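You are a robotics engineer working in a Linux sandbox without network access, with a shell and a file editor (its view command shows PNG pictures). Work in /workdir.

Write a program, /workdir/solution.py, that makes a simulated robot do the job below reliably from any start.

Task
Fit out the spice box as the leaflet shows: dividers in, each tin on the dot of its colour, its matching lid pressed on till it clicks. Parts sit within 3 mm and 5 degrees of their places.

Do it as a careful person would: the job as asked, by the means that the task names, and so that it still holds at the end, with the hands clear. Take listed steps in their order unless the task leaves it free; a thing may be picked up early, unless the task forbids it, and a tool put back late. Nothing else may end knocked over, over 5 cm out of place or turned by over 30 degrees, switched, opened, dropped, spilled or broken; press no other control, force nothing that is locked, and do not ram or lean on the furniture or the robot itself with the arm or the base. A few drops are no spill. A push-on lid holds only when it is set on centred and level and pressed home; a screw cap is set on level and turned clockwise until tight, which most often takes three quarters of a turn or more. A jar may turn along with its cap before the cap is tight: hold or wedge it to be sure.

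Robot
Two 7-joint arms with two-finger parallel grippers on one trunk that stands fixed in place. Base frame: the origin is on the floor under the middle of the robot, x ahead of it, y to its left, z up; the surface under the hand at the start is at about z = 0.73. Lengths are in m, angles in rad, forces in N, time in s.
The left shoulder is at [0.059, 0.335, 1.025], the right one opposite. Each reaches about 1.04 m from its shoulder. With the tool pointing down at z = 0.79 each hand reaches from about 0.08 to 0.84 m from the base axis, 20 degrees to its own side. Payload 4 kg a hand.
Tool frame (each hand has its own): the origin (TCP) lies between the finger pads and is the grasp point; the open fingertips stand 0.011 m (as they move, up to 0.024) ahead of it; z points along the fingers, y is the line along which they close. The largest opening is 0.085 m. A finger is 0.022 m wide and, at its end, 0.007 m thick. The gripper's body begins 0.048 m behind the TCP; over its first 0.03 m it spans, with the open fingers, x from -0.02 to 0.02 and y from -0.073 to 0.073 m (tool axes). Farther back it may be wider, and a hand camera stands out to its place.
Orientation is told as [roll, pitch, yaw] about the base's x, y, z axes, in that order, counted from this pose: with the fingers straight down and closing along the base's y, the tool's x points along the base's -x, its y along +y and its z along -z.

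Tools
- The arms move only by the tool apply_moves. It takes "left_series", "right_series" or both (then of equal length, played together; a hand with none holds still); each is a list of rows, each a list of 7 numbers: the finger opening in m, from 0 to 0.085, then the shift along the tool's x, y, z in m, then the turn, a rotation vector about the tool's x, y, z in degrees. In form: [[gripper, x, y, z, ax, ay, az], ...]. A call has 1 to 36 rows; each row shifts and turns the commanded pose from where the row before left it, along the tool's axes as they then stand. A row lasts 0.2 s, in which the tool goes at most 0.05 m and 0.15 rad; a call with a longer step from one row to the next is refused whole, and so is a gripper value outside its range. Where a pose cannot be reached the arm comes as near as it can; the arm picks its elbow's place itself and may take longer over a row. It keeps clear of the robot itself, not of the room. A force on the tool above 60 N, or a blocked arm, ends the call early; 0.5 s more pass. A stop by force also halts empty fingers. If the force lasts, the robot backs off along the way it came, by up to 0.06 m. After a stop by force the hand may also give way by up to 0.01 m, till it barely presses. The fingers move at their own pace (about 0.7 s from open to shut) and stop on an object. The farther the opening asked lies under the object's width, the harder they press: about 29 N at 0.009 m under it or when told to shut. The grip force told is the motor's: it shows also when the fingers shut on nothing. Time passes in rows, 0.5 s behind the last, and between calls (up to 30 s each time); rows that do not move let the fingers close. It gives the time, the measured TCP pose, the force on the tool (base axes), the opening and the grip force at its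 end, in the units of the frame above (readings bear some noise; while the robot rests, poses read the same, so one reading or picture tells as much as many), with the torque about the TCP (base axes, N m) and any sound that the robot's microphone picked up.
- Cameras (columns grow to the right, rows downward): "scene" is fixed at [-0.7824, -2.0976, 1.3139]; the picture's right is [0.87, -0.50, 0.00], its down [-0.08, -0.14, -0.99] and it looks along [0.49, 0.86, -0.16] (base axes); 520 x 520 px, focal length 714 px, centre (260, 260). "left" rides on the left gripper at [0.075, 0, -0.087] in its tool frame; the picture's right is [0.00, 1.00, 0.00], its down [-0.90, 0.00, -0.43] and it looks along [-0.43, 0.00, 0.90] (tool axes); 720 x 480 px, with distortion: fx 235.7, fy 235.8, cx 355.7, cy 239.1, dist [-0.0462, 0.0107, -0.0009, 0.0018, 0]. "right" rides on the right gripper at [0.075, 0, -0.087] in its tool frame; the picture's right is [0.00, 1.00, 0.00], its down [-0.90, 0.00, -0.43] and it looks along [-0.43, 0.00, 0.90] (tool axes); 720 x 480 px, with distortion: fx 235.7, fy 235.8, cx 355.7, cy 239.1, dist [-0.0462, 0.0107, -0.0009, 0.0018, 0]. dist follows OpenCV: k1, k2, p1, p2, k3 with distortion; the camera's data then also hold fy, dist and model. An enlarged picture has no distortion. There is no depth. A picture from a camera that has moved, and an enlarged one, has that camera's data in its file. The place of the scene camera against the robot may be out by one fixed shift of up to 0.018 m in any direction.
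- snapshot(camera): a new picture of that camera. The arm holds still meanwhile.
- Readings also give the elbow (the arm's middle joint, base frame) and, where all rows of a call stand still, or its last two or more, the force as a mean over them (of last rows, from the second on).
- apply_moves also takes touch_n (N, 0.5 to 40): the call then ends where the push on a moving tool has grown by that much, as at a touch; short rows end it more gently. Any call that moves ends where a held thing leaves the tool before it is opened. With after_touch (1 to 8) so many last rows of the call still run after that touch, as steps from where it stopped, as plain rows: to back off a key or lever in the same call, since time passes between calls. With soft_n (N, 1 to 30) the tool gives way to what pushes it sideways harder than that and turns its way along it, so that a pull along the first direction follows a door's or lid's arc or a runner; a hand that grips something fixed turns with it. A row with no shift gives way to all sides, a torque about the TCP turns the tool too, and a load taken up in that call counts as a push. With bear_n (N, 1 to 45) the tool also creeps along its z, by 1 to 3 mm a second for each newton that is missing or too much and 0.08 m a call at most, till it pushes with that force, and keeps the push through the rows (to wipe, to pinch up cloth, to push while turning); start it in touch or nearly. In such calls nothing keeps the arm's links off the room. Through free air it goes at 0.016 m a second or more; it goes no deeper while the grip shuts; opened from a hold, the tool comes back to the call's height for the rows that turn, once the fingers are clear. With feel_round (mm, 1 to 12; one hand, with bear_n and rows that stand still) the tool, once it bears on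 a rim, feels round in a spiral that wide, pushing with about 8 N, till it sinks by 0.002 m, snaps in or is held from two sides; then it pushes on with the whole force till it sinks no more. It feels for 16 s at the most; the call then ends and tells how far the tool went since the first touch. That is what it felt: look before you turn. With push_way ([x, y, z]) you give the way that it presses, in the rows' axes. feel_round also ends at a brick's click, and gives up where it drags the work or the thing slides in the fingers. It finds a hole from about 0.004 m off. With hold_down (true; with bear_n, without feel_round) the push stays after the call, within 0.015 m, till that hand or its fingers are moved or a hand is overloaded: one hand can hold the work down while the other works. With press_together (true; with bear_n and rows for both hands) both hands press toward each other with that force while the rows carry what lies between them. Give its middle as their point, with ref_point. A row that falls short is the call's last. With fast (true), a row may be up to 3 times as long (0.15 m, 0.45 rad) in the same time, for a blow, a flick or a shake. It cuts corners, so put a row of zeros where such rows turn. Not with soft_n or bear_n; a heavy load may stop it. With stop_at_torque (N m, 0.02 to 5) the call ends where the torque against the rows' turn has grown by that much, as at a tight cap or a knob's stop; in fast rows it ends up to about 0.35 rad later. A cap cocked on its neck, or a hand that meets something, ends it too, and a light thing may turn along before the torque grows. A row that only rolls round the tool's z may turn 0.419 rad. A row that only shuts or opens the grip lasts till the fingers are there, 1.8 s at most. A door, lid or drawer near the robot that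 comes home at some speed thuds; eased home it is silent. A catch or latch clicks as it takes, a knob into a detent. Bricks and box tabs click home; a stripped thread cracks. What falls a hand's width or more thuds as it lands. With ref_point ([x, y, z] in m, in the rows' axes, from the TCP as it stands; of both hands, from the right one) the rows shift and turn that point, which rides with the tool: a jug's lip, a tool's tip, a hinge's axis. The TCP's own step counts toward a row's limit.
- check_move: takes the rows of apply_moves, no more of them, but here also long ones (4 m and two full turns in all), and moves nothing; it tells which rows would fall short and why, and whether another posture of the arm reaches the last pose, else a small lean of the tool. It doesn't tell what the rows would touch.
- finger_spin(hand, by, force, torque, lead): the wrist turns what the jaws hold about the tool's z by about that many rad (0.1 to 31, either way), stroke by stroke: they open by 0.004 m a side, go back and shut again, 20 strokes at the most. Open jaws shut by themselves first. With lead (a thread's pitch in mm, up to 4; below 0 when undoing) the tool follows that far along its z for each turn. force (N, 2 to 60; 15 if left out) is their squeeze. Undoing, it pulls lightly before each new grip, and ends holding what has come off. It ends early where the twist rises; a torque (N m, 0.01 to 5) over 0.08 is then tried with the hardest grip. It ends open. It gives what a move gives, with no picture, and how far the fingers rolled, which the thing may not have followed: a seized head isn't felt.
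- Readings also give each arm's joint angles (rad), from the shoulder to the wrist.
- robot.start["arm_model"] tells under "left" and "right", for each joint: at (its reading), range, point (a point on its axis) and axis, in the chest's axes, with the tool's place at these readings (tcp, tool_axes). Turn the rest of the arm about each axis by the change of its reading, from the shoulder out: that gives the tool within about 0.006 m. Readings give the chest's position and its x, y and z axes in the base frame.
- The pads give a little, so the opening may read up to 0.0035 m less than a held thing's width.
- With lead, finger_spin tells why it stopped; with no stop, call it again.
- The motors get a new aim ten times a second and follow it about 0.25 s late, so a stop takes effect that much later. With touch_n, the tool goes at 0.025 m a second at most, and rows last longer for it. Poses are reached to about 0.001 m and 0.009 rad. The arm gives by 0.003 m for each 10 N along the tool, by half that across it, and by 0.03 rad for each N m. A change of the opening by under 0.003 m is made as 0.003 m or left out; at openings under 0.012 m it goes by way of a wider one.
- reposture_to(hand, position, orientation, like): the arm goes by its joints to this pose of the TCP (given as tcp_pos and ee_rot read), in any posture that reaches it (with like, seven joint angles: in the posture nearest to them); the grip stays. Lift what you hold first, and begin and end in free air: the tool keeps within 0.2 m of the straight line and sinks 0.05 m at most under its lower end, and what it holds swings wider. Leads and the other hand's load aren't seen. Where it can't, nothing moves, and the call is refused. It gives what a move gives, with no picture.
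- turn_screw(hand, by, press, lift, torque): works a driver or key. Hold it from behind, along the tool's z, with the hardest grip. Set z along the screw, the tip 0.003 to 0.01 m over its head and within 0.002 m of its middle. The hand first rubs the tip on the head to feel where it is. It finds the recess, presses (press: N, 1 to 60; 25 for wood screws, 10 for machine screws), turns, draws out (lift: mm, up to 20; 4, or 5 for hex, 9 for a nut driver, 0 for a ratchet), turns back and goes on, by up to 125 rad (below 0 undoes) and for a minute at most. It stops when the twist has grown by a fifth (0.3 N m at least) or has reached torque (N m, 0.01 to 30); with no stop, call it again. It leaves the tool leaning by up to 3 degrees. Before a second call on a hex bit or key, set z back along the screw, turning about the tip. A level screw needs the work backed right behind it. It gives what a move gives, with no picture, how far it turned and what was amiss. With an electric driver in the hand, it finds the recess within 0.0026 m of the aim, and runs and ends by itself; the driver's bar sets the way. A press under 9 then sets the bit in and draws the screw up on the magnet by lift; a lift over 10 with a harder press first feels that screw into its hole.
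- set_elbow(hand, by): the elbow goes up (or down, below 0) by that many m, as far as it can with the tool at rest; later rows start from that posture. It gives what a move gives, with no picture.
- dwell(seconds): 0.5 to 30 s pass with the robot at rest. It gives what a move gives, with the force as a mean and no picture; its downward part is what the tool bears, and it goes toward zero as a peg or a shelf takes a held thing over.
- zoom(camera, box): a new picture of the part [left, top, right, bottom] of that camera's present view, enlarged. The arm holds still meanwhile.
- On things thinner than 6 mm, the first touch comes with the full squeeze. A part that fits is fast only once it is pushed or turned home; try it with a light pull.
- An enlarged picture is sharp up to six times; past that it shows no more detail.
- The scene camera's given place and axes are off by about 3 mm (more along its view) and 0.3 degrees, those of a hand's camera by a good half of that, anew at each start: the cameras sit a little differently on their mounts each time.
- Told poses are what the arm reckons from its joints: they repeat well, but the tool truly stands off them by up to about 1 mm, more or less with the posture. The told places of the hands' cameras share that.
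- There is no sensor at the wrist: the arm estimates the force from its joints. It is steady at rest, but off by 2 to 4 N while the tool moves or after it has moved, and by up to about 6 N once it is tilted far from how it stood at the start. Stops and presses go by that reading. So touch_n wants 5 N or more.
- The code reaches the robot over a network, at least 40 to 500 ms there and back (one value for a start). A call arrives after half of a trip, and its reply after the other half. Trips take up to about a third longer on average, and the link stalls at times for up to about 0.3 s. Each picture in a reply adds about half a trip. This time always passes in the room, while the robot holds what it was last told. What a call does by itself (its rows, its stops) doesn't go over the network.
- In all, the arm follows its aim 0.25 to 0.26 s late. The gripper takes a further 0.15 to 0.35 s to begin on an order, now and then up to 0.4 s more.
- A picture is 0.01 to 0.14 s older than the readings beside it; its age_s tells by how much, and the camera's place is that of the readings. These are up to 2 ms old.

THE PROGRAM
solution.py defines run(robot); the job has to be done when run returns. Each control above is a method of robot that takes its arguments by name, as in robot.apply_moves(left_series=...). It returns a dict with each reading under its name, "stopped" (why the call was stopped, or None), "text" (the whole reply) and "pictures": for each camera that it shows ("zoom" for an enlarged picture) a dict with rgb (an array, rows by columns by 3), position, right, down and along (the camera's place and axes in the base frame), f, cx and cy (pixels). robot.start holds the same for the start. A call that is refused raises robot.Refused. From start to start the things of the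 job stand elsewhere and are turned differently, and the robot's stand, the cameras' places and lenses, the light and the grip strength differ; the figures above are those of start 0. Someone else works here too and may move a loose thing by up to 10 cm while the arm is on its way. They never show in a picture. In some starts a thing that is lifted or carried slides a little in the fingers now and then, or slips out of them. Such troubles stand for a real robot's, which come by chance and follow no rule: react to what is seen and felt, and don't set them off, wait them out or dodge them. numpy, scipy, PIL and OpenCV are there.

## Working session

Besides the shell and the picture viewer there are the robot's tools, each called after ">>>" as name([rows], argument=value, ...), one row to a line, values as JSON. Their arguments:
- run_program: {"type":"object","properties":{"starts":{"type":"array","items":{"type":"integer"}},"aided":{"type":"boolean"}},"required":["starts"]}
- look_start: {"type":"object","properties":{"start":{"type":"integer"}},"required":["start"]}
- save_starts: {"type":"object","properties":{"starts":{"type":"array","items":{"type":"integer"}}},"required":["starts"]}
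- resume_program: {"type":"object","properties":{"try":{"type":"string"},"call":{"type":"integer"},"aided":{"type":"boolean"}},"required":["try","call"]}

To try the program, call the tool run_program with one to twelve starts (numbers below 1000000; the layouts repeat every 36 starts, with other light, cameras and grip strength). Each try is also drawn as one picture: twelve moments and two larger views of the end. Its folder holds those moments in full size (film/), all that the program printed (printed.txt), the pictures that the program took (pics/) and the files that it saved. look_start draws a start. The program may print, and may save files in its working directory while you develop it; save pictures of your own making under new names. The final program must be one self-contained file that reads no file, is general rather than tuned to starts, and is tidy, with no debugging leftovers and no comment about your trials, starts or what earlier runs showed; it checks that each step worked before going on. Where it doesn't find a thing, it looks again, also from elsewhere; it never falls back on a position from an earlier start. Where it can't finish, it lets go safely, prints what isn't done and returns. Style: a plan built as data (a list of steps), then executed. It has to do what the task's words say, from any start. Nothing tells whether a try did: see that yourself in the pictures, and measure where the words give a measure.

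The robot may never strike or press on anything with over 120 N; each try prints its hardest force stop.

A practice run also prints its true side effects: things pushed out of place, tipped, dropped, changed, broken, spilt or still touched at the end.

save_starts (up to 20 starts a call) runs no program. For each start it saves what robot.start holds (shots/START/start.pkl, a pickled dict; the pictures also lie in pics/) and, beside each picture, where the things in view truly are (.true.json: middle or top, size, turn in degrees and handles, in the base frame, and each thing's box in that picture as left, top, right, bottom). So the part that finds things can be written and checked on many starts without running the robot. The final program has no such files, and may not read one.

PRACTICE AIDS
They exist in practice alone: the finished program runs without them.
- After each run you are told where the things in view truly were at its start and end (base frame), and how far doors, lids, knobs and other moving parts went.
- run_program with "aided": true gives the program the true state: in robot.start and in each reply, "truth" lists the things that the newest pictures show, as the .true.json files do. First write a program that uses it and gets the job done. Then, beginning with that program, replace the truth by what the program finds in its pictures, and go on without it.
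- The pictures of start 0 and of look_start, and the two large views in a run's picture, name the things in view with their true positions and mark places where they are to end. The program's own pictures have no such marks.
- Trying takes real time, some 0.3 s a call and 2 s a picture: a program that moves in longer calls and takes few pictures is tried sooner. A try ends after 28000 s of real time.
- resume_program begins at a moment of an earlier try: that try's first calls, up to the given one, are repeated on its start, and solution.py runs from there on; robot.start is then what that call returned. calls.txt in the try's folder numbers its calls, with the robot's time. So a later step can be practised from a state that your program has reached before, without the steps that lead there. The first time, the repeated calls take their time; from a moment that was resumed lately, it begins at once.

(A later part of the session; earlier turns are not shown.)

```bash
cd /workdir; ls; wc -l src/*.py dbg.py; cat build.sh; cat src/p1*.py
```

```text
__pycache__
build.sh
dbg.py
dc.py
dev.py
ed.py
found25.pkl
lib0.py
lib1.py
ls.sh
misp.py
mont.py
mount1.pkl
pics
rf.py
runs
shots
slides.py
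sol.py
solution.py
src
src_v1
src_v2
start0
summ.py
t1.py
t10.py
t11.py
t12.py
t13.py
t14.py
t15.py
t16.py
t17.py
t18.py
t19.py
t2.py
t20.py
t21.py
t22.py
t23.py
t24.py
t25.py
t26.py
t27.py
t28.py
t29.py
t3.py
t30.py
t4.py
t5.py
t6.py
t7.py
t8.py
t9.py
view
x1.py
x2.py
x3.py
x4.py
x5.py
xlib.py
   358 src/p1_geometry.py
   240 src/p2_vision.py
   371 src/p3_scene.py
   191 src/p4_arm.py
   253 src/p5_plan.py
   490 src/p6_job.py
    96 dbg.py
  1999 total
#!/bin/bash
# build.sh [extra file]  -> solution.py ; sol.py (for offline imports)
cd /workdir
python3 - "$@" <<'P'
import sys,glob
parts=[open(f).read().rstrip('\n') for f in sorted(glob.glob('src/p*.py'))]
text='\n\n\n'.join(parts)+'\n'
open('sol.py','w').write(text)
for f in sys.argv[1:]: text+='\n\n'+open(f).read()
open('solution.py','w').write(text)
P
"""Fits out the spice box: dividers in, each tin on its dot, each lid pressed on.

The left hand does the work and looks with its own camera; the right hand only helps to stand up
a divider that lies flat.  Lengths are in m, angles in rad, places in the robot's base frame.
"""
import contextlib
import functools
import itertools
import math
from dataclasses import dataclass, field, replace

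import cv2
import numpy as np
from scipy import ndimage
from scipy.optimize import linear_sum_assignment
from scipy.spatial.transform import Rotation

MM = 0.001
DEG = math.pi / 180
UP = np.array([0.0, 0.0, 1.0])
SIGNS = np.array([-1, 1])

# ---------------------------------------------------------------- the kit

TABLE_Z = 0.73
WORK_AREA = (0.20, 1.00, -0.26, 0.96)               # x from, x to, y from, y to

SIZES = {kind: np.array(size) * MM for kind, size in {
    "box": (248, 132, 48), "rack": (271, 114, 18), "long": (231, 8, 32), "short": (115, 8, 32),
    "tin": (42, 42, 58), "lid": (48.2, 48.2, 13.5)}.items()}
DIVIDERS = ("long", "short")
ROUND = ("tin", "lid")
BOX_FLOOR = -8 * MM                                 # in the frame of the box; every frame is at its thing's middle
BOX_WALL = 12 * MM
CELL_PITCH = 58 * MM
DOT_RADIUS = 17 * MM
RACK_FLOOR = 8 * MM
NOTCH_WIDTH = 9 * MM
LID_ABOVE_TIN = 3.7 * MM                            # once it has clicked
LID_SNAP = 1.2 * MM                                 # how far it sinks as it clicks

# Middle of each dot in the box's frame, in the leaflet's order: the back row, then the front row.
DOTS = {colour: np.array([x, y]) * CELL_PITCH for colour, x, y in [
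    ("blue", 1.5, 0.5), ("green", 0.5, 0.5), ("yellow", -0.5, 0.5), ("red", -1.5, 0.5),
    ("purple", 1.5, -0.5), ("white", 0.5, -0.5), ("black", -0.5, -0.5), ("orange", -1.5, -0.5)]}

# Tints, as View.tint gives them: lightness, red against blue, green against both.
PAINTS = {"red": (-0.65, 0.68, -0.49), "yellow": (-0.35, 1.05, 0.43), "green": (-0.65, -0.38, 0.47),
          "blue": (-0.70, -1.10, -0.13), "orange": (-0.55, 1.00, -0.03), "black": (-1.15, -0.30, -0.06),
          "white": (0.10, -0.29, -0.05), "purple": (-0.55, -0.50, -0.57)}
SPICES = {"red": (-0.62, 0.67, -0.25), "yellow": (-0.07, 0.30, 0.07), "green": (-0.57, 0.03, 0.28),
          "blue": (0.37, -0.34, -0.06), "orange": (-0.35, 1.11, 0.29), "black": (-0.94, -0.18, -0.06),
          "white": (0.15, -0.03, 0.01), "purple": (-0.53, 0.64, -0.01)}
WOOD = (-0.10, 0.19, 0.035)
METAL = (-0.20, -0.22, -0.04)
TINTS = {"box": (-0.60, 0.22, -0.11), "rack": (-0.75, -0.35, -0.06), "long": WOOD, "short": WOOD}


# ---------------------------------------------------------------- poses and shapes

def wrap(angle):
    return (angle + math.pi) % (2 * math.pi) - math.pi


def turn(roll=0.0, pitch=0.0, yaw=0.0):
    return Rotation.from_euler("xyz", [roll, pitch, yaw]).as_matrix()


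def unit(vector):
    return vector / np.linalg.norm(vector)


def upward_across(axis):
    """The direction square to an axis that is nearest to up."""
    return unit(UP - axis[2] * axis)


class Pose:
    """A frame: its origin p and its axes, the columns of R."""

    def __init__(self, p=(0, 0, 0), R=np.eye(3)):
        self.p, self.R = np.array(p, float), np.array(R, float)

    def __matmul__(self, other):
        return Pose(self(other.p), self.R @ other.R)

    def __call__(self, points):
        return np.asarray(points) @ self.R.T + self.p

    def inverse(self):
        return Pose(-self.R.T @ self.p, self.R.T)

    @property
    def yaw(self):
        return math.atan2(self.R[1, 0], self.R[0, 0])

    @property
    def tilt(self):
        return math.acos(np.clip(self.R[2, 2], -1, 1))

    def levelled(self):
        return Pose(self.p, turn(yaw=self.yaw))

    def shifted(self, shift):
        return Pose(self.p + shift, self.R)

    def nudged(self, step):
        """Shifted along, and turned about, its own axes."""
        return self @ Pose(step[:3], Rotation.from_rotvec(step[3:]).as_matrix())


@dataclass
class Edges:
    """Points on the edges of a thing; each is in sight when one of the two faces beside it is."""
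    points: np.ndarray
    tangents: np.ndarray
    faces: np.ndarray
    tags: np.ndarray

    def __add__(self, other):
        return Edges(*(np.concatenate(pair) for pair in zip(vars(self).values(), vars(other).values())))

    def __getitem__(self, chosen):
        return Edges(*(column[chosen] for column in vars(self).values()))

    def moved(self, pose):
        return Edges(pose(self.points), self.tangents @ pose.R.T, self.faces @ pose.R.T, self.tags)


def joined(pieces):
    return sum(pieces[1:], pieces[0])


def ring(radius, z, tag="", slopes=(90, 90), middle=(0, 0), count=72):
    """A level circle between two faces that look outward, and upward by these slopes in degrees."""
    angles = np.arange(count) * 2 * math.pi / count
    outward = np.column_stack([np.cos(angles), np.sin(angles), np.zeros(count)])
    faces = np.stack([math.cos(slope * DEG) * outward + math.sin(slope * DEG) * UP for slope in slopes], axis=1)
    return Edges(outward * radius + [*middle, z], np.cross(UP, outward), faces, np.full(count, tag))


def line(start, end, faces, tag, spacing):
    start, end = np.array(start, float), np.array(end, float)
    length = np.linalg.norm(end - start)
    count = max(3, round(length / spacing))
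    places = np.linspace(1.5 * MM, length - 1.5 * MM, count)[:, None]
    way = (end - start) / length
    return Edges(start + places * way, np.tile(way, (count, 1)), np.tile(np.array(faces, float), (count, 1, 1)),
                 np.full(count, tag))


def divider_edges(kind):
    """The long divider has three notches in its top, a short one has one notch in its foot."""
    x, y, z = SIZES[kind] / 2
    notched = 1 if kind == "long" else -1
    notches = np.array([-1, 0, 1] if kind == "long" else [0]) * CELL_PITCH
    stops = np.sort(np.r_[-x, notches - NOTCH_WIDTH / 2, notches + NOTCH_WIDTH / 2, x]).reshape(-1, 2)
    pieces = []
    for level, spans in ((notched, stops), (-notched, [(-x, x)])):
        for span in spans:
            for side in (-1, 1):
                pieces.append(line((span[0], side * y, level * z), (span[1], side * y, level * z),
                                   [level * UP, (0, side, 0)], "top" if level > 0 else "foot", 5 * MM))
            for at, way in zip(span, (-1, 1)):
                tag, depth = ("end", 0) if abs(at) == x else ("notch", z)
                wall = -UP if tag == "notch" and level < 0 else (way, 0, 0)
                pieces.append(line((at, -y, level * z), (at, y, level * z), [level * UP, wall], tag, MM))
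                if level == notched:
                    for side in (-1, 1):
                        pieces.append(line((at, side * y, level * z), (at, side * y, level * (depth - z)),
                                           [wall, (0, side, 0)], tag, 3 * MM))
    return joined(pieces)


def rim_edges(kind):
    x, y, z = SIZES[kind] / 2
    corners = np.array([(x, y, z), (-x, y, z), (-x, -y, z), (x, -y, z), (x, y, z)])
    return joined([line(a, b, [UP, UP], tag, 5 * MM) for a, b, tag in zip(corners, corners[1:], ("top", "end") * 2)])


def box_edges():
    """The outside of the rim, its inside between the slots, and the dots."""
    x, y, z = SIZES["box"] / 2 - [BOX_WALL, BOX_WALL, 0]
    pieces = [rim_edges("box")]
    for dot in DOTS.values():
        pieces.append(ring(DOT_RADIUS, BOX_FLOOR + 0.4 * MM, "dot", middle=dot, count=40))
        (left, right), (front, back) = np.add.outer(dot, 24 * MM * SIGNS)
        side, end = np.sign(dot[1]) * y, np.sign(dot[0]) * x
        pieces.append(line((left, side, z), (right, side, z), [UP, UP], "top", 5 * MM))
        if abs(dot[0]) > CELL_PITCH:
            pieces.append(line((end, front, z), (end, back, z), [UP, UP], "end", 5 * MM))
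    return joined(pieces)


def tin_edges():
    radius, _, top = SIZES["tin"] / 2
    return joined([ring(radius - 1.6 * MM, top, "top"), ring(radius, top - 1.1 * MM, "top", (55, 0)),
                   ring(radius, top - 12.5 * MM, "label", (0, 0)), ring(radius, 3 * MM - top, "label", (0, 0)),
                   ring(radius - 1.2 * MM, -top, "foot", (-55, -90))])


def lid_edges():
    radius, _, top = SIZES["lid"] / 2
    return joined([ring(radius, top - 0.4 * MM, "top", (90, 0)), ring(radius, top - 3.1 * MM, "seam", (0, 0)),
                   ring(radius, -top, "foot", (0, -90)), ring(radius - 2.9 * MM, -top, "inside", (-90, -90))])


def patches(kind):
    """The faces of a part, each as points with their normals, and the tint that each colour of part has there."""
    x, y, z = SIZES[kind] / 2
    if kind in DIVIDERS:
        lines = [line((-0.9 * x, a * y, b * z), (0.9 * x, a * y, b * z), [normal] * 2, "", x / 4)
                 for a, b, normal in [(0, way, way * UP) for way in SIGNS]
                 + [(way, level, (0, way, 0)) for way in SIGNS for level in (-0.6, 0.6)]]
        return [(joined(lines), {"": WOOD})]
    top, foot = (joined([ring(x * share, way * z, "", (90 * way,) * 2, count=8) for share in (0.3, 0.6)]) for way in (1, -1))
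    if kind == "lid":
        return [(top + foot + ring(x, 0, "", (0, 0), count=16), PAINTS)]
    label = joined([ring(x, level * MM, "", (0, 0), count=16) for level in (-21, -5, 11)])
    return [(label, PAINTS), (top, SPICES), (foot, dict.fromkeys(DOTS, METAL))]


def recesses(kind):
    """Points over the hollow of a lid or in the notches of a divider, and points on what is solid beside them."""
    x, y, z = SIZES[kind] / 2
    if kind == "lid":
        hollow, rim = (ring(x - inset * MM, -z, "", (-90, -90), count=24) for inset in (5.6, 1.4))
        return hollow, [rim.points]
    z, notches = (z, (-1, 0, 1)) if kind == "long" else (-z, (0,))
    faces = [(0, z, UP * np.sign(z))] + [(way * y, 0.4 * z, (0, way, 0)) for way in SIGNS]
    hollow = joined([line((at - 3.5 * MM, a, b), (at + 3.5 * MM, a, b), [normal] * 2, "", 3 * MM)
                     for at in np.multiply(notches, CELL_PITCH) for a, b, normal in faces])
    return hollow, [hollow.points + [way * 11 * MM, 0, 0] for way in SIGNS]


TIN_FLANKS = joined([line((x, 0, -0.028), (x, 0, 0.028), [(0, 1, 0), (0, -1, 0)], "", 5 * MM) for x in 0.0217 * SIGNS])
RECESSES = {kind: recesses(kind) for kind in ("lid", *DIVIDERS)}
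PATCHES = {kind: patches(kind) for kind in DIVIDERS + ROUND}
DETAILS = {"box": box_edges(), "rack": rim_edges("rack"), "long": divider_edges("long"),
           "short": divider_edges("short"), "tin": tin_edges(), "lid": lid_edges()}
SHAPES = {kind: edges[edges.tags != "notch"] for kind, edges in DETAILS.items()}    # notches are too blunt to measure by


@dataclass
class Block:
    """A solid cuboid, or a cylinder about its z."""
    pose: Pose
    half: np.ndarray
    round: bool = False

    def gap(self, points):
        """How far points lie outside it; below zero inside."""
        local = np.abs(self.pose.inverse()(points))
        if self.round:
            local = np.stack([np.hypot(local[..., 0], local[..., 1]), 0 * local[..., 1], local[..., 2]], axis=-1)
        beyond = local - self.half
        return np.linalg.norm(np.maximum(beyond, 0), axis=-1) + np.minimum(beyond.max(-1), 0)

    def hides(self, eye, points, margin=MM):
        start, half = self.pose.inverse()(eye), self.half + margin
        way = self.pose.inverse()(points) - start + 1e-9
        ends = np.sort([(-half - start) / way, (half - start) / way], axis=0)
        enter, leave = ends[0].max(-1), np.minimum(ends[1].min(-1), 1 - 3 * margin / np.linalg.norm(way, axis=-1))
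        if not self.round:
            return enter < leave
        nearest = np.clip(-way[:, :2] @ start[:2] / np.sum(way[:, :2] ** 2, axis=1), enter, leave)
        return (enter < leave) & (np.linalg.norm(start[:2] + nearest[:, None] * way[:, :2], axis=1) < half[0])

    def corners(self):
        if self.round:
            return self.pose(np.vstack([ring(self.half[0], z, count=16).points for z in self.half[2] * SIGNS]))
        return self.pose(self.half * list(itertools.product(SIGNS, repeat=3)))


@dataclass(eq=False)
class Thing:
    kind: str
    pose: Pose
    colour: str = ""

    def __str__(self):
        return f"{self.kind} divider" if self.kind in DIVIDERS else f"{self.colour} {self.kind}".strip()

    @property
    def upright(self):
        return self.pose.tilt < DEG

    def is_like(self, other):
        return (self.kind, self.colour) == (other.kind, other.colour)

    def is_where(self, other):
        return np.linalg.norm(self.pose.p - other.pose.p) < 4 * MM and self.pose.R[:, 2] @ other.pose.R[:, 2] > 0.99

    @property
    def body(self):
        return Block(self.pose, SIZES[self.kind] / 2, self.kind in ROUND)

    def blocks(self):
        """What is solid of it: of the box, its floor and its four walls."""
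        if self.kind != "box":
            return [self.body]
        half = SIZES["box"] / 2
        floor = Block(self.pose @ Pose((BOX_FLOOR - half[2]) / 2 * UP), np.r_[half[:2], (BOX_FLOOR + half[2]) / 2])
        return [floor] + [Block(self.pose @ Pose(sign * axis * (half - BOX_WALL / 2)), np.where(axis, BOX_WALL / 2, half))
                          for axis in np.eye(3)[:2] for sign in SIGNS]


def blocks_near(things, point, distance):
    return [block for thing in things for block in thing.blocks() if block.gap(point) < distance]


# ---------------------------------------------------------------- the hand

SHOULDER = np.array([0.06, 0.33, 1.025])
WRIST_TO_TCP = 0.3095
WRIST_RANGE = (0.26, 0.715)
WRIST_TURN = 150 * DEG
TURN_STEP = 0.11
TOOL_DOWN = np.diag([-1.0, 1.0, -1.0])
CAMERA_IN_TOOL = Pose([0.075, 0, -0.0865], np.column_stack([(0, 1, 0), (-0.9028, 0, -0.4301), (-0.4301, 0, 0.9028)]))
FULL_OPENING = 0.085
FINGER_WIDTH = 22 * MM
BODY_BEHIND_TCP = 52 * MM


def fingertip(opening):
    """How far the fingertips stand ahead of the TCP: they swing forward as they close."""
    return math.sqrt(0.0575 ** 2 - (opening / 2 - 0.0057) ** 2) - 0.033


def finger_thickness(behind_tip):
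    return np.interp(behind_tip, np.array([6, 6.5, 15, 36, 46, 70]) * MM, np.array([7.5, 11, 13.5, 17, 32, 55]) * MM)


@functools.lru_cache
def hand_outline(opening):
    """Points on the outside of the pads, the fingers, the camera and the wrist, in the tool's frame."""
    pads = [(x * FINGER_WIDTH / 2, side * (opening / 2 + y), fingertip(opening) - behind)
            for behind in np.arange(0, 37, 9) * MM for y in (0, finger_thickness(0))
            for x in (-1, -0.5, 0, 0.5, 1) for side in SIGNS]
    fingers = [(x * (7 * MM if behind < 0.035 else 0.02), side * min(opening / 2 + finger_thickness(behind), 0.073),
                fingertip(opening) - behind)
               for behind in np.array([6.5, 11, 15, 21, 28, 36, 46, 58, 70]) * MM for x in (-1, 0, 1) for side in SIGNS]
    camera = list(itertools.product((0.05, 0.075, 0.10), (-0.03, 0, 0.03), (-0.07, -0.11)))
    wrist = [ring(0.045, -back, count=12).points for back in (0.08, 0.14, 0.2, 0.3)]
    return np.vstack([pads, fingers, camera, *wrist])


@functools.lru_cache
def hand_blocks(opening):
    """The fingers, the body, the camera and the wrist, roughly, in the tool's frame."""
    tip, inner = fingertip(opening), opening / 2
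    spans = [[(-0.011, 0.011), side * np.array([inner, inner + thickness]), (tip - start, tip - end)]
             for side in SIGNS for start, end, thickness in ((0, 0.015, 0.012), (0.015, 0.036, 0.017))]
    spans += [[(-0.02, 0.02), side * np.array([inner, 0.073]), (tip - 0.036, -BODY_BEHIND_TCP)] for side in SIGNS]
    spans += [[(-0.02, 0.02), (-0.073, 0.073), (-BODY_BEHIND_TCP, -0.08)], [(0, 0.10), (-0.03, 0.03), (-0.07, -0.11)],
              [(-0.045, 0.045), (-0.045, 0.045), (-0.08, -0.3)]]
    return [Block(Pose(np.mean(span, axis=1)), np.ptp(span, axis=1) / 2) for span in spans]
```

```bash
cd /workdir; cat src/p2*.py
```

```text
# ---------------------------------------------------------------- pictures

def tints(rgb):
    """Log lightness, red against blue and green against both: shade changes the first alone."""
    r, g, b = np.moveaxis(np.log(np.asarray(rgb, np.float32) + 8), -1, 0)
    return np.stack([(r + g + b) / 3, r - b, g - (r + b) / 2], axis=-1)


def sample(image, pixels):
    flat = np.asarray(pixels, np.float32).reshape(-1, 2)
    padded = np.resize(flat, (len(flat) // 1024 + 1, 1024, 2))
    values = cv2.remap(image, padded, None, cv2.INTER_LINEAR, borderMode=cv2.BORDER_REPLICATE)
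    return values.reshape(-1, *image.shape[2:])[:len(flat)].reshape(*np.shape(pixels)[:-1], *image.shape[2:])


@dataclass
class Optics:
    """What is learnt about the hand's camera: how it truly sits, and how the table top looks in it."""
    mount: Pose = field(default_factory=Pose)
    table: np.ndarray = field(default_factory=lambda: np.zeros(3, np.float32))


class Lens:
    """A camera at some pose, on a hand that is open by so much."""

    def __init__(self, data, told, opening, optics):
        self.data, self.told, self.opening, self.optics = data, told, opening, optics
        self.tool, self.load = told @ CAMERA_IN_TOOL.inverse(), None
        self.height, self.width = data["rgb"].shape[:2]

    @property
    def eye(self):
        return self.told(self.optics.mount.p)

    def project(self, points, mount=None):
        """Pixels and depths of points."""
        data = self.data
        x, y, z = np.moveaxis((self.told @ (mount or self.optics.mount)).inverse()(points), -1, 0)
        z = np.maximum(z, MM)
        x, y = x / z, y / z
        if "dist" in data:
            k1, k2, p1, p2, k3 = data["dist"]
            r2 = x * x + y * y
            gain = 1 + r2 * (k1 + r2 * (k2 + r2 * k3))
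            x, y = (x * gain + 2 * p1 * x * y + p2 * (r2 + 2 * x * x),
                    y * gain + 2 * p2 * x * y + p1 * (r2 + 2 * y * y))
        return np.stack([data["cx"] + data["f"] * x, data["cy"] + data.get("fy", data["f"]) * y], axis=-1), z

    def sees(self, points, margin=2 * MM):
        """Which points lie in the picture and are not behind the hand or its load."""
        pixels, _ = self.project(points)
        seen = (pixels > 3).all(-1) & (pixels < [self.width - 4, self.height - 4]).all(-1)
        eye = CAMERA_IN_TOOL.p
        rays = self.tool.inverse()(points) - eye
        for face in (FINGER_WIDTH / 2 + margin, -FINGER_WIDTH / 2 - margin):
            share = (face - eye[0]) / np.minimum(rays[..., 0], -1e-6)
            aside = np.abs(rays[..., 1] * share) - self.opening / 2
            ahead = eye[2] + rays[..., 2] * share
            behind = fingertip(self.opening) - ahead
            width = np.where(behind > 0.032, np.inf, finger_thickness(behind) + 3 * margin)
            on_finger = (behind > -margin) & (aside > -margin) & (aside < width)
            seen &= (share > 1) | ~(on_finger | (ahead < -BODY_BEHIND_TCP))
        if self.load:
            seen &= ~self.load.hides(self.eye, np.reshape(points, (-1, 3)), margin).reshape(seen.shape)
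        return seen


class View(Lens):
    """A picture with its camera."""

    def __init__(self, picture, opening, optics):
        axes = Rotation.from_matrix(np.column_stack([picture["right"], picture["down"], picture["along"]]))
        super().__init__(picture, Pose(picture["position"], axes.as_matrix()), opening, optics)
        self.smooth = cv2.GaussianBlur(picture["rgb"].astype(np.float32), (0, 0), 0.8 if "dist" in picture else 1.2)
        opponents = cv2.transform(self.smooth, np.array([[1 / 3, 1 / 3, 1 / 3], [1, 0, -1], [-0.7, 1.4, -0.7]]))
        self.slopes = [cv2.Sobel(opponents, -1, dx, 1 - dx, scale=1 / 8) for dx in (1, 0)]
        self.level = cv2.GaussianBlur(opponents[..., 0], (0, 0), 3) + 25

    def tint(self, points):
        """The tint at these points against that of the table top."""
        return tints(sample(self.smooth, self.project(points)[0])) - self.optics.table


def mismatch(tint, wanted):
    """How far tints lie from a wanted one; shade and gloss count little."""
    return np.linalg.norm((tint - np.asarray(wanted, np.float32)) * np.float32([0.35, 0.7, 1.3]), axis=-1)


# ---------------------------------------------------------------- fitting edges to pictures

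class Profiles:
    """How strong an edge a view shows at each offset across each edge point of a thing that is in sight."""

    def __init__(self, view, edges, pose, reach, blocks=()):
        points = pose(edges.points)
        rays = view.eye - points
        rays /= np.linalg.norm(rays, axis=1, keepdims=True)
        shown = (np.einsum("nfk,nk->nf", edges.faces @ pose.R.T, rays).max(1) > 0.12) & view.sees(points)
        shown &= np.abs(np.sum(edges.tangents @ pose.R.T * rays, 1)) < 0.97
        for block in blocks:
            shown &= ~block.hides(view.eye, points)
        self.view, self.edges = view, edges[shown]
        self.pixels, depth = view.project(points[shown])
        along = view.project(pose(self.edges.points + MM * self.edges.tangents))[0] - self.pixels
        along /= np.linalg.norm(along, axis=1, keepdims=True)
        self.across = along[:, ::-1] * [1, -1]
        self.pixel = depth / view.data["f"]
        self.grain = float(np.median(self.pixel)) if shown.any() else MM
        reach = max(reach, 2.5 * self.grain)
        self.offsets = np.linspace(-reach, reach, 2 * int(min(reach / (0.6 * self.grain), 100)) + 1)
        places = self.pixels[:, None] + (self.across / self.pixel[:, None])[:, None] * self.offsets[:, None]
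        gx, gy = (sample(slope, places) for slope in view.slopes)
        ax, ay = along.T[:, :, None, None]
        slope = np.linalg.norm(gx * ay - gy * ax, axis=-1) - 0.7 * np.linalg.norm(gx * ax + gy * ay, axis=-1)
        slope = np.maximum(slope, 0) / sample(view.level, self.pixels)[:, None]
        self.strength = slope / (slope + 0.03)

    def shifts(self, pose, mount=None):
        """How far each edge point moves across its edge when the thing takes another pose."""
        pixels, _ = self.view.project(pose(self.edges.points), mount)
        return np.sum((pixels - self.pixels) * self.across, 1) * self.pixel

    def peaks(self):
        """Offset and strength of the best edge near each point."""
        s = self.strength
        middle = s[:, 1:-1]
        crest = np.where((middle >= s[:, :-2]) & (middle > s[:, 2:]), middle, 0)
        best = np.argmax(crest * (1 - 0.6 * (self.offsets[1:-1] / self.offsets[-1]) ** 2), axis=1)
        rows = np.arange(len(s))
        a, b, c = (s[rows, best + k] for k in range(3))
        fine = np.clip((a - c) / np.minimum(2 * (a - 2 * b + c), -1e-9), -0.5, 0.5)
        return self.offsets[best + 1] + fine * (self.offsets[1] - self.offsets[0]), crest[rows, best]

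    def hits(self, leeway=0.9 * MM):
        """How well the picture bears out each point, from 0 to 1."""
        offset, strength = self.peaks()
        return (np.abs(offset) < max(leeway, 1.1 * self.grain)) * np.clip((strength - 0.15) / 0.2, 0, 1)


@dataclass
class Fit:
    pose: Pose
    profiles: list

    def hits(self, tag=None):
        return np.concatenate([np.zeros(0)] + [each.hits()[each.edges.tags == (tag or each.edges.tags)]
                                               for each in self.profiles])

    def support(self, tag=None):
        """The share of the edge points in sight (of those with this tag) that the pictures bear out."""
        hits = self.hits(tag)
        return hits.sum() / max(len(hits), 5)

    def sure(self):
        return self.support() > 0.5 and all(self.support(tag) > 0.3 for tag in ("top", "end") if len(self.hits(tag)) > 5)


def search(profiles, pose, span, rounds):
    """The nudge within the span that lays the most edge points on edges, from coarse to fine."""
    free = np.flatnonzero(span)
    rates = [np.column_stack([each.shifts(pose.nudged(0.01 * span * np.eye(6)[k])) / 0.01 for k in free])
             for each in profiles]
    random = np.random.default_rng(0)
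    tries = np.vstack([np.zeros(len(free)), random.uniform(-1, 1, (400 * len(free), len(free)))])
    for spread in 0.2 * 0.5 ** np.arange(rounds):
        score = -0.02 * np.mean(tries ** 2, axis=1) * sum(len(rate) for rate in rates)
        for each, rate in zip(profiles, rates):
            step, count = each.offsets[1] - each.offsets[0], len(each.offsets)
            blur = 0.4 * spread * each.offsets[-1] / step
            wide = ndimage.gaussian_filter1d(ndimage.maximum_filter1d(each.strength, 2 * int(blur) + 1), 0.7 * blur)
            index = np.clip(np.rint(tries @ rate.T / step).astype(int) + count // 2, 0, count - 1)
            score += wide[np.arange(len(rate)), index].sum(1)
        best = tries[np.argsort(-score)[:20]]
        tries = np.clip(np.vstack([best, np.repeat(best, 40, 0) + random.normal(0, spread / 2, (800, len(free)))]), -1, 1)
    step = np.zeros(6)
    step[free] = best[0] * span[free]
    return pose.nudged(step)


def polish(profiles, pose, span, mount_span=np.zeros(6)):
    """The pose, and the camera's mount if it is given a span, that best fit the nearest edges."""
    spans = np.r_[span, mount_span]
    free = np.flatnonzero(spans)
    mount = profiles[0].view.optics.mount
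    seat = np.r_[np.zeros(6), mount.p, Rotation.from_matrix(mount.R).as_rotvec()]

    def unpack(values):
        step = seat.copy()
        step[free] += values * spans[free]
        return pose.nudged(step[:6]), Pose(step[6:9], Rotation.from_rotvec(step[9:]).as_matrix())

    offsets, strengths = np.hstack([each.peaks() for each in profiles])
    trust = strengths / np.concatenate([np.full(len(each.pixels), 0.06 * MM + 0.25 * each.grain) for each in profiles])
    shifts = np.array([np.concatenate([each.shifts(*unpack(values)) for each in profiles])
                       for values in 0.01 * np.eye(len(free) + 1, len(free), -1)])
    rates, wanted = (shifts[1:] - shifts[0]) / 0.01 * trust, (offsets - shifts[0]) * trust
    values = np.zeros(len(free))
    for leeway in np.maximum(30 * 0.6 ** np.arange(14), 1):
        weighted = rates / (1 + ((values @ rates - wanted) / leeway) ** 2)
        values = np.linalg.solve(weighted @ rates.T + np.eye(len(free)), weighted @ wanted - seat[free] / spans[free])
    return unpack(values)


def fit(views, edges, pose, span, others=(), passes=2):
    """Fits edges, partly hidden by other things, to the views, nudging the pose by about the span at most."""
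    span = np.array(span, float)
    extent = np.abs(edges.points - edges.points.mean(0)).max()
    blocks = blocks_near(others, pose.p, extent + 0.1)

    def read(reach):
        profiles = [Profiles(view, edges, pose, reach, blocks) for view in views]
        return [each for each in profiles if len(each.pixels) > 3]

    sweep = span * np.repeat([1, extent], 3)
    for scale in 0.4 ** np.arange(passes if sweep.max() > MM else 0):
        profiles = read(scale * (np.linalg.norm(sweep[:3]) + sweep[3:].max()))
        if profiles:
            pose = search(profiles, pose, scale * span * (sweep > MM), rounds=4)
    for _ in range(2):
        profiles = read(0.7 * MM)
        if profiles:
            pose, _ = polish(profiles, pose, span)
    return Fit(pose, read(1.4 * MM))


def height_marks(view, edges, pose):
    """The clear edges of a thing that would move in the picture if it sank, each put just where the view shows it."""
    profiles = Profiles(view, edges, pose, 1.4 * MM)
    offsets, strengths = profiles.peaks()
    rates = profiles.shifts(pose.shifted(MM * UP)) / MM
    telling = (np.abs(rates) > 0.35) & (strengths > 0.5)
    marks = profiles.edges[telling].moved(pose)
    marks.points[:, 2] += offsets[telling] / rates[telling]
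    return marks


def level_span(pose, along, across, yaw=0.0):
    """The span, in its own axes, of a thing that rests on something level."""
    upward = np.abs(pose.R[2]) > 0.7
    return np.r_[np.where(upward, 0, [along, across, across]), np.where(upward, yaw, 0)]
```

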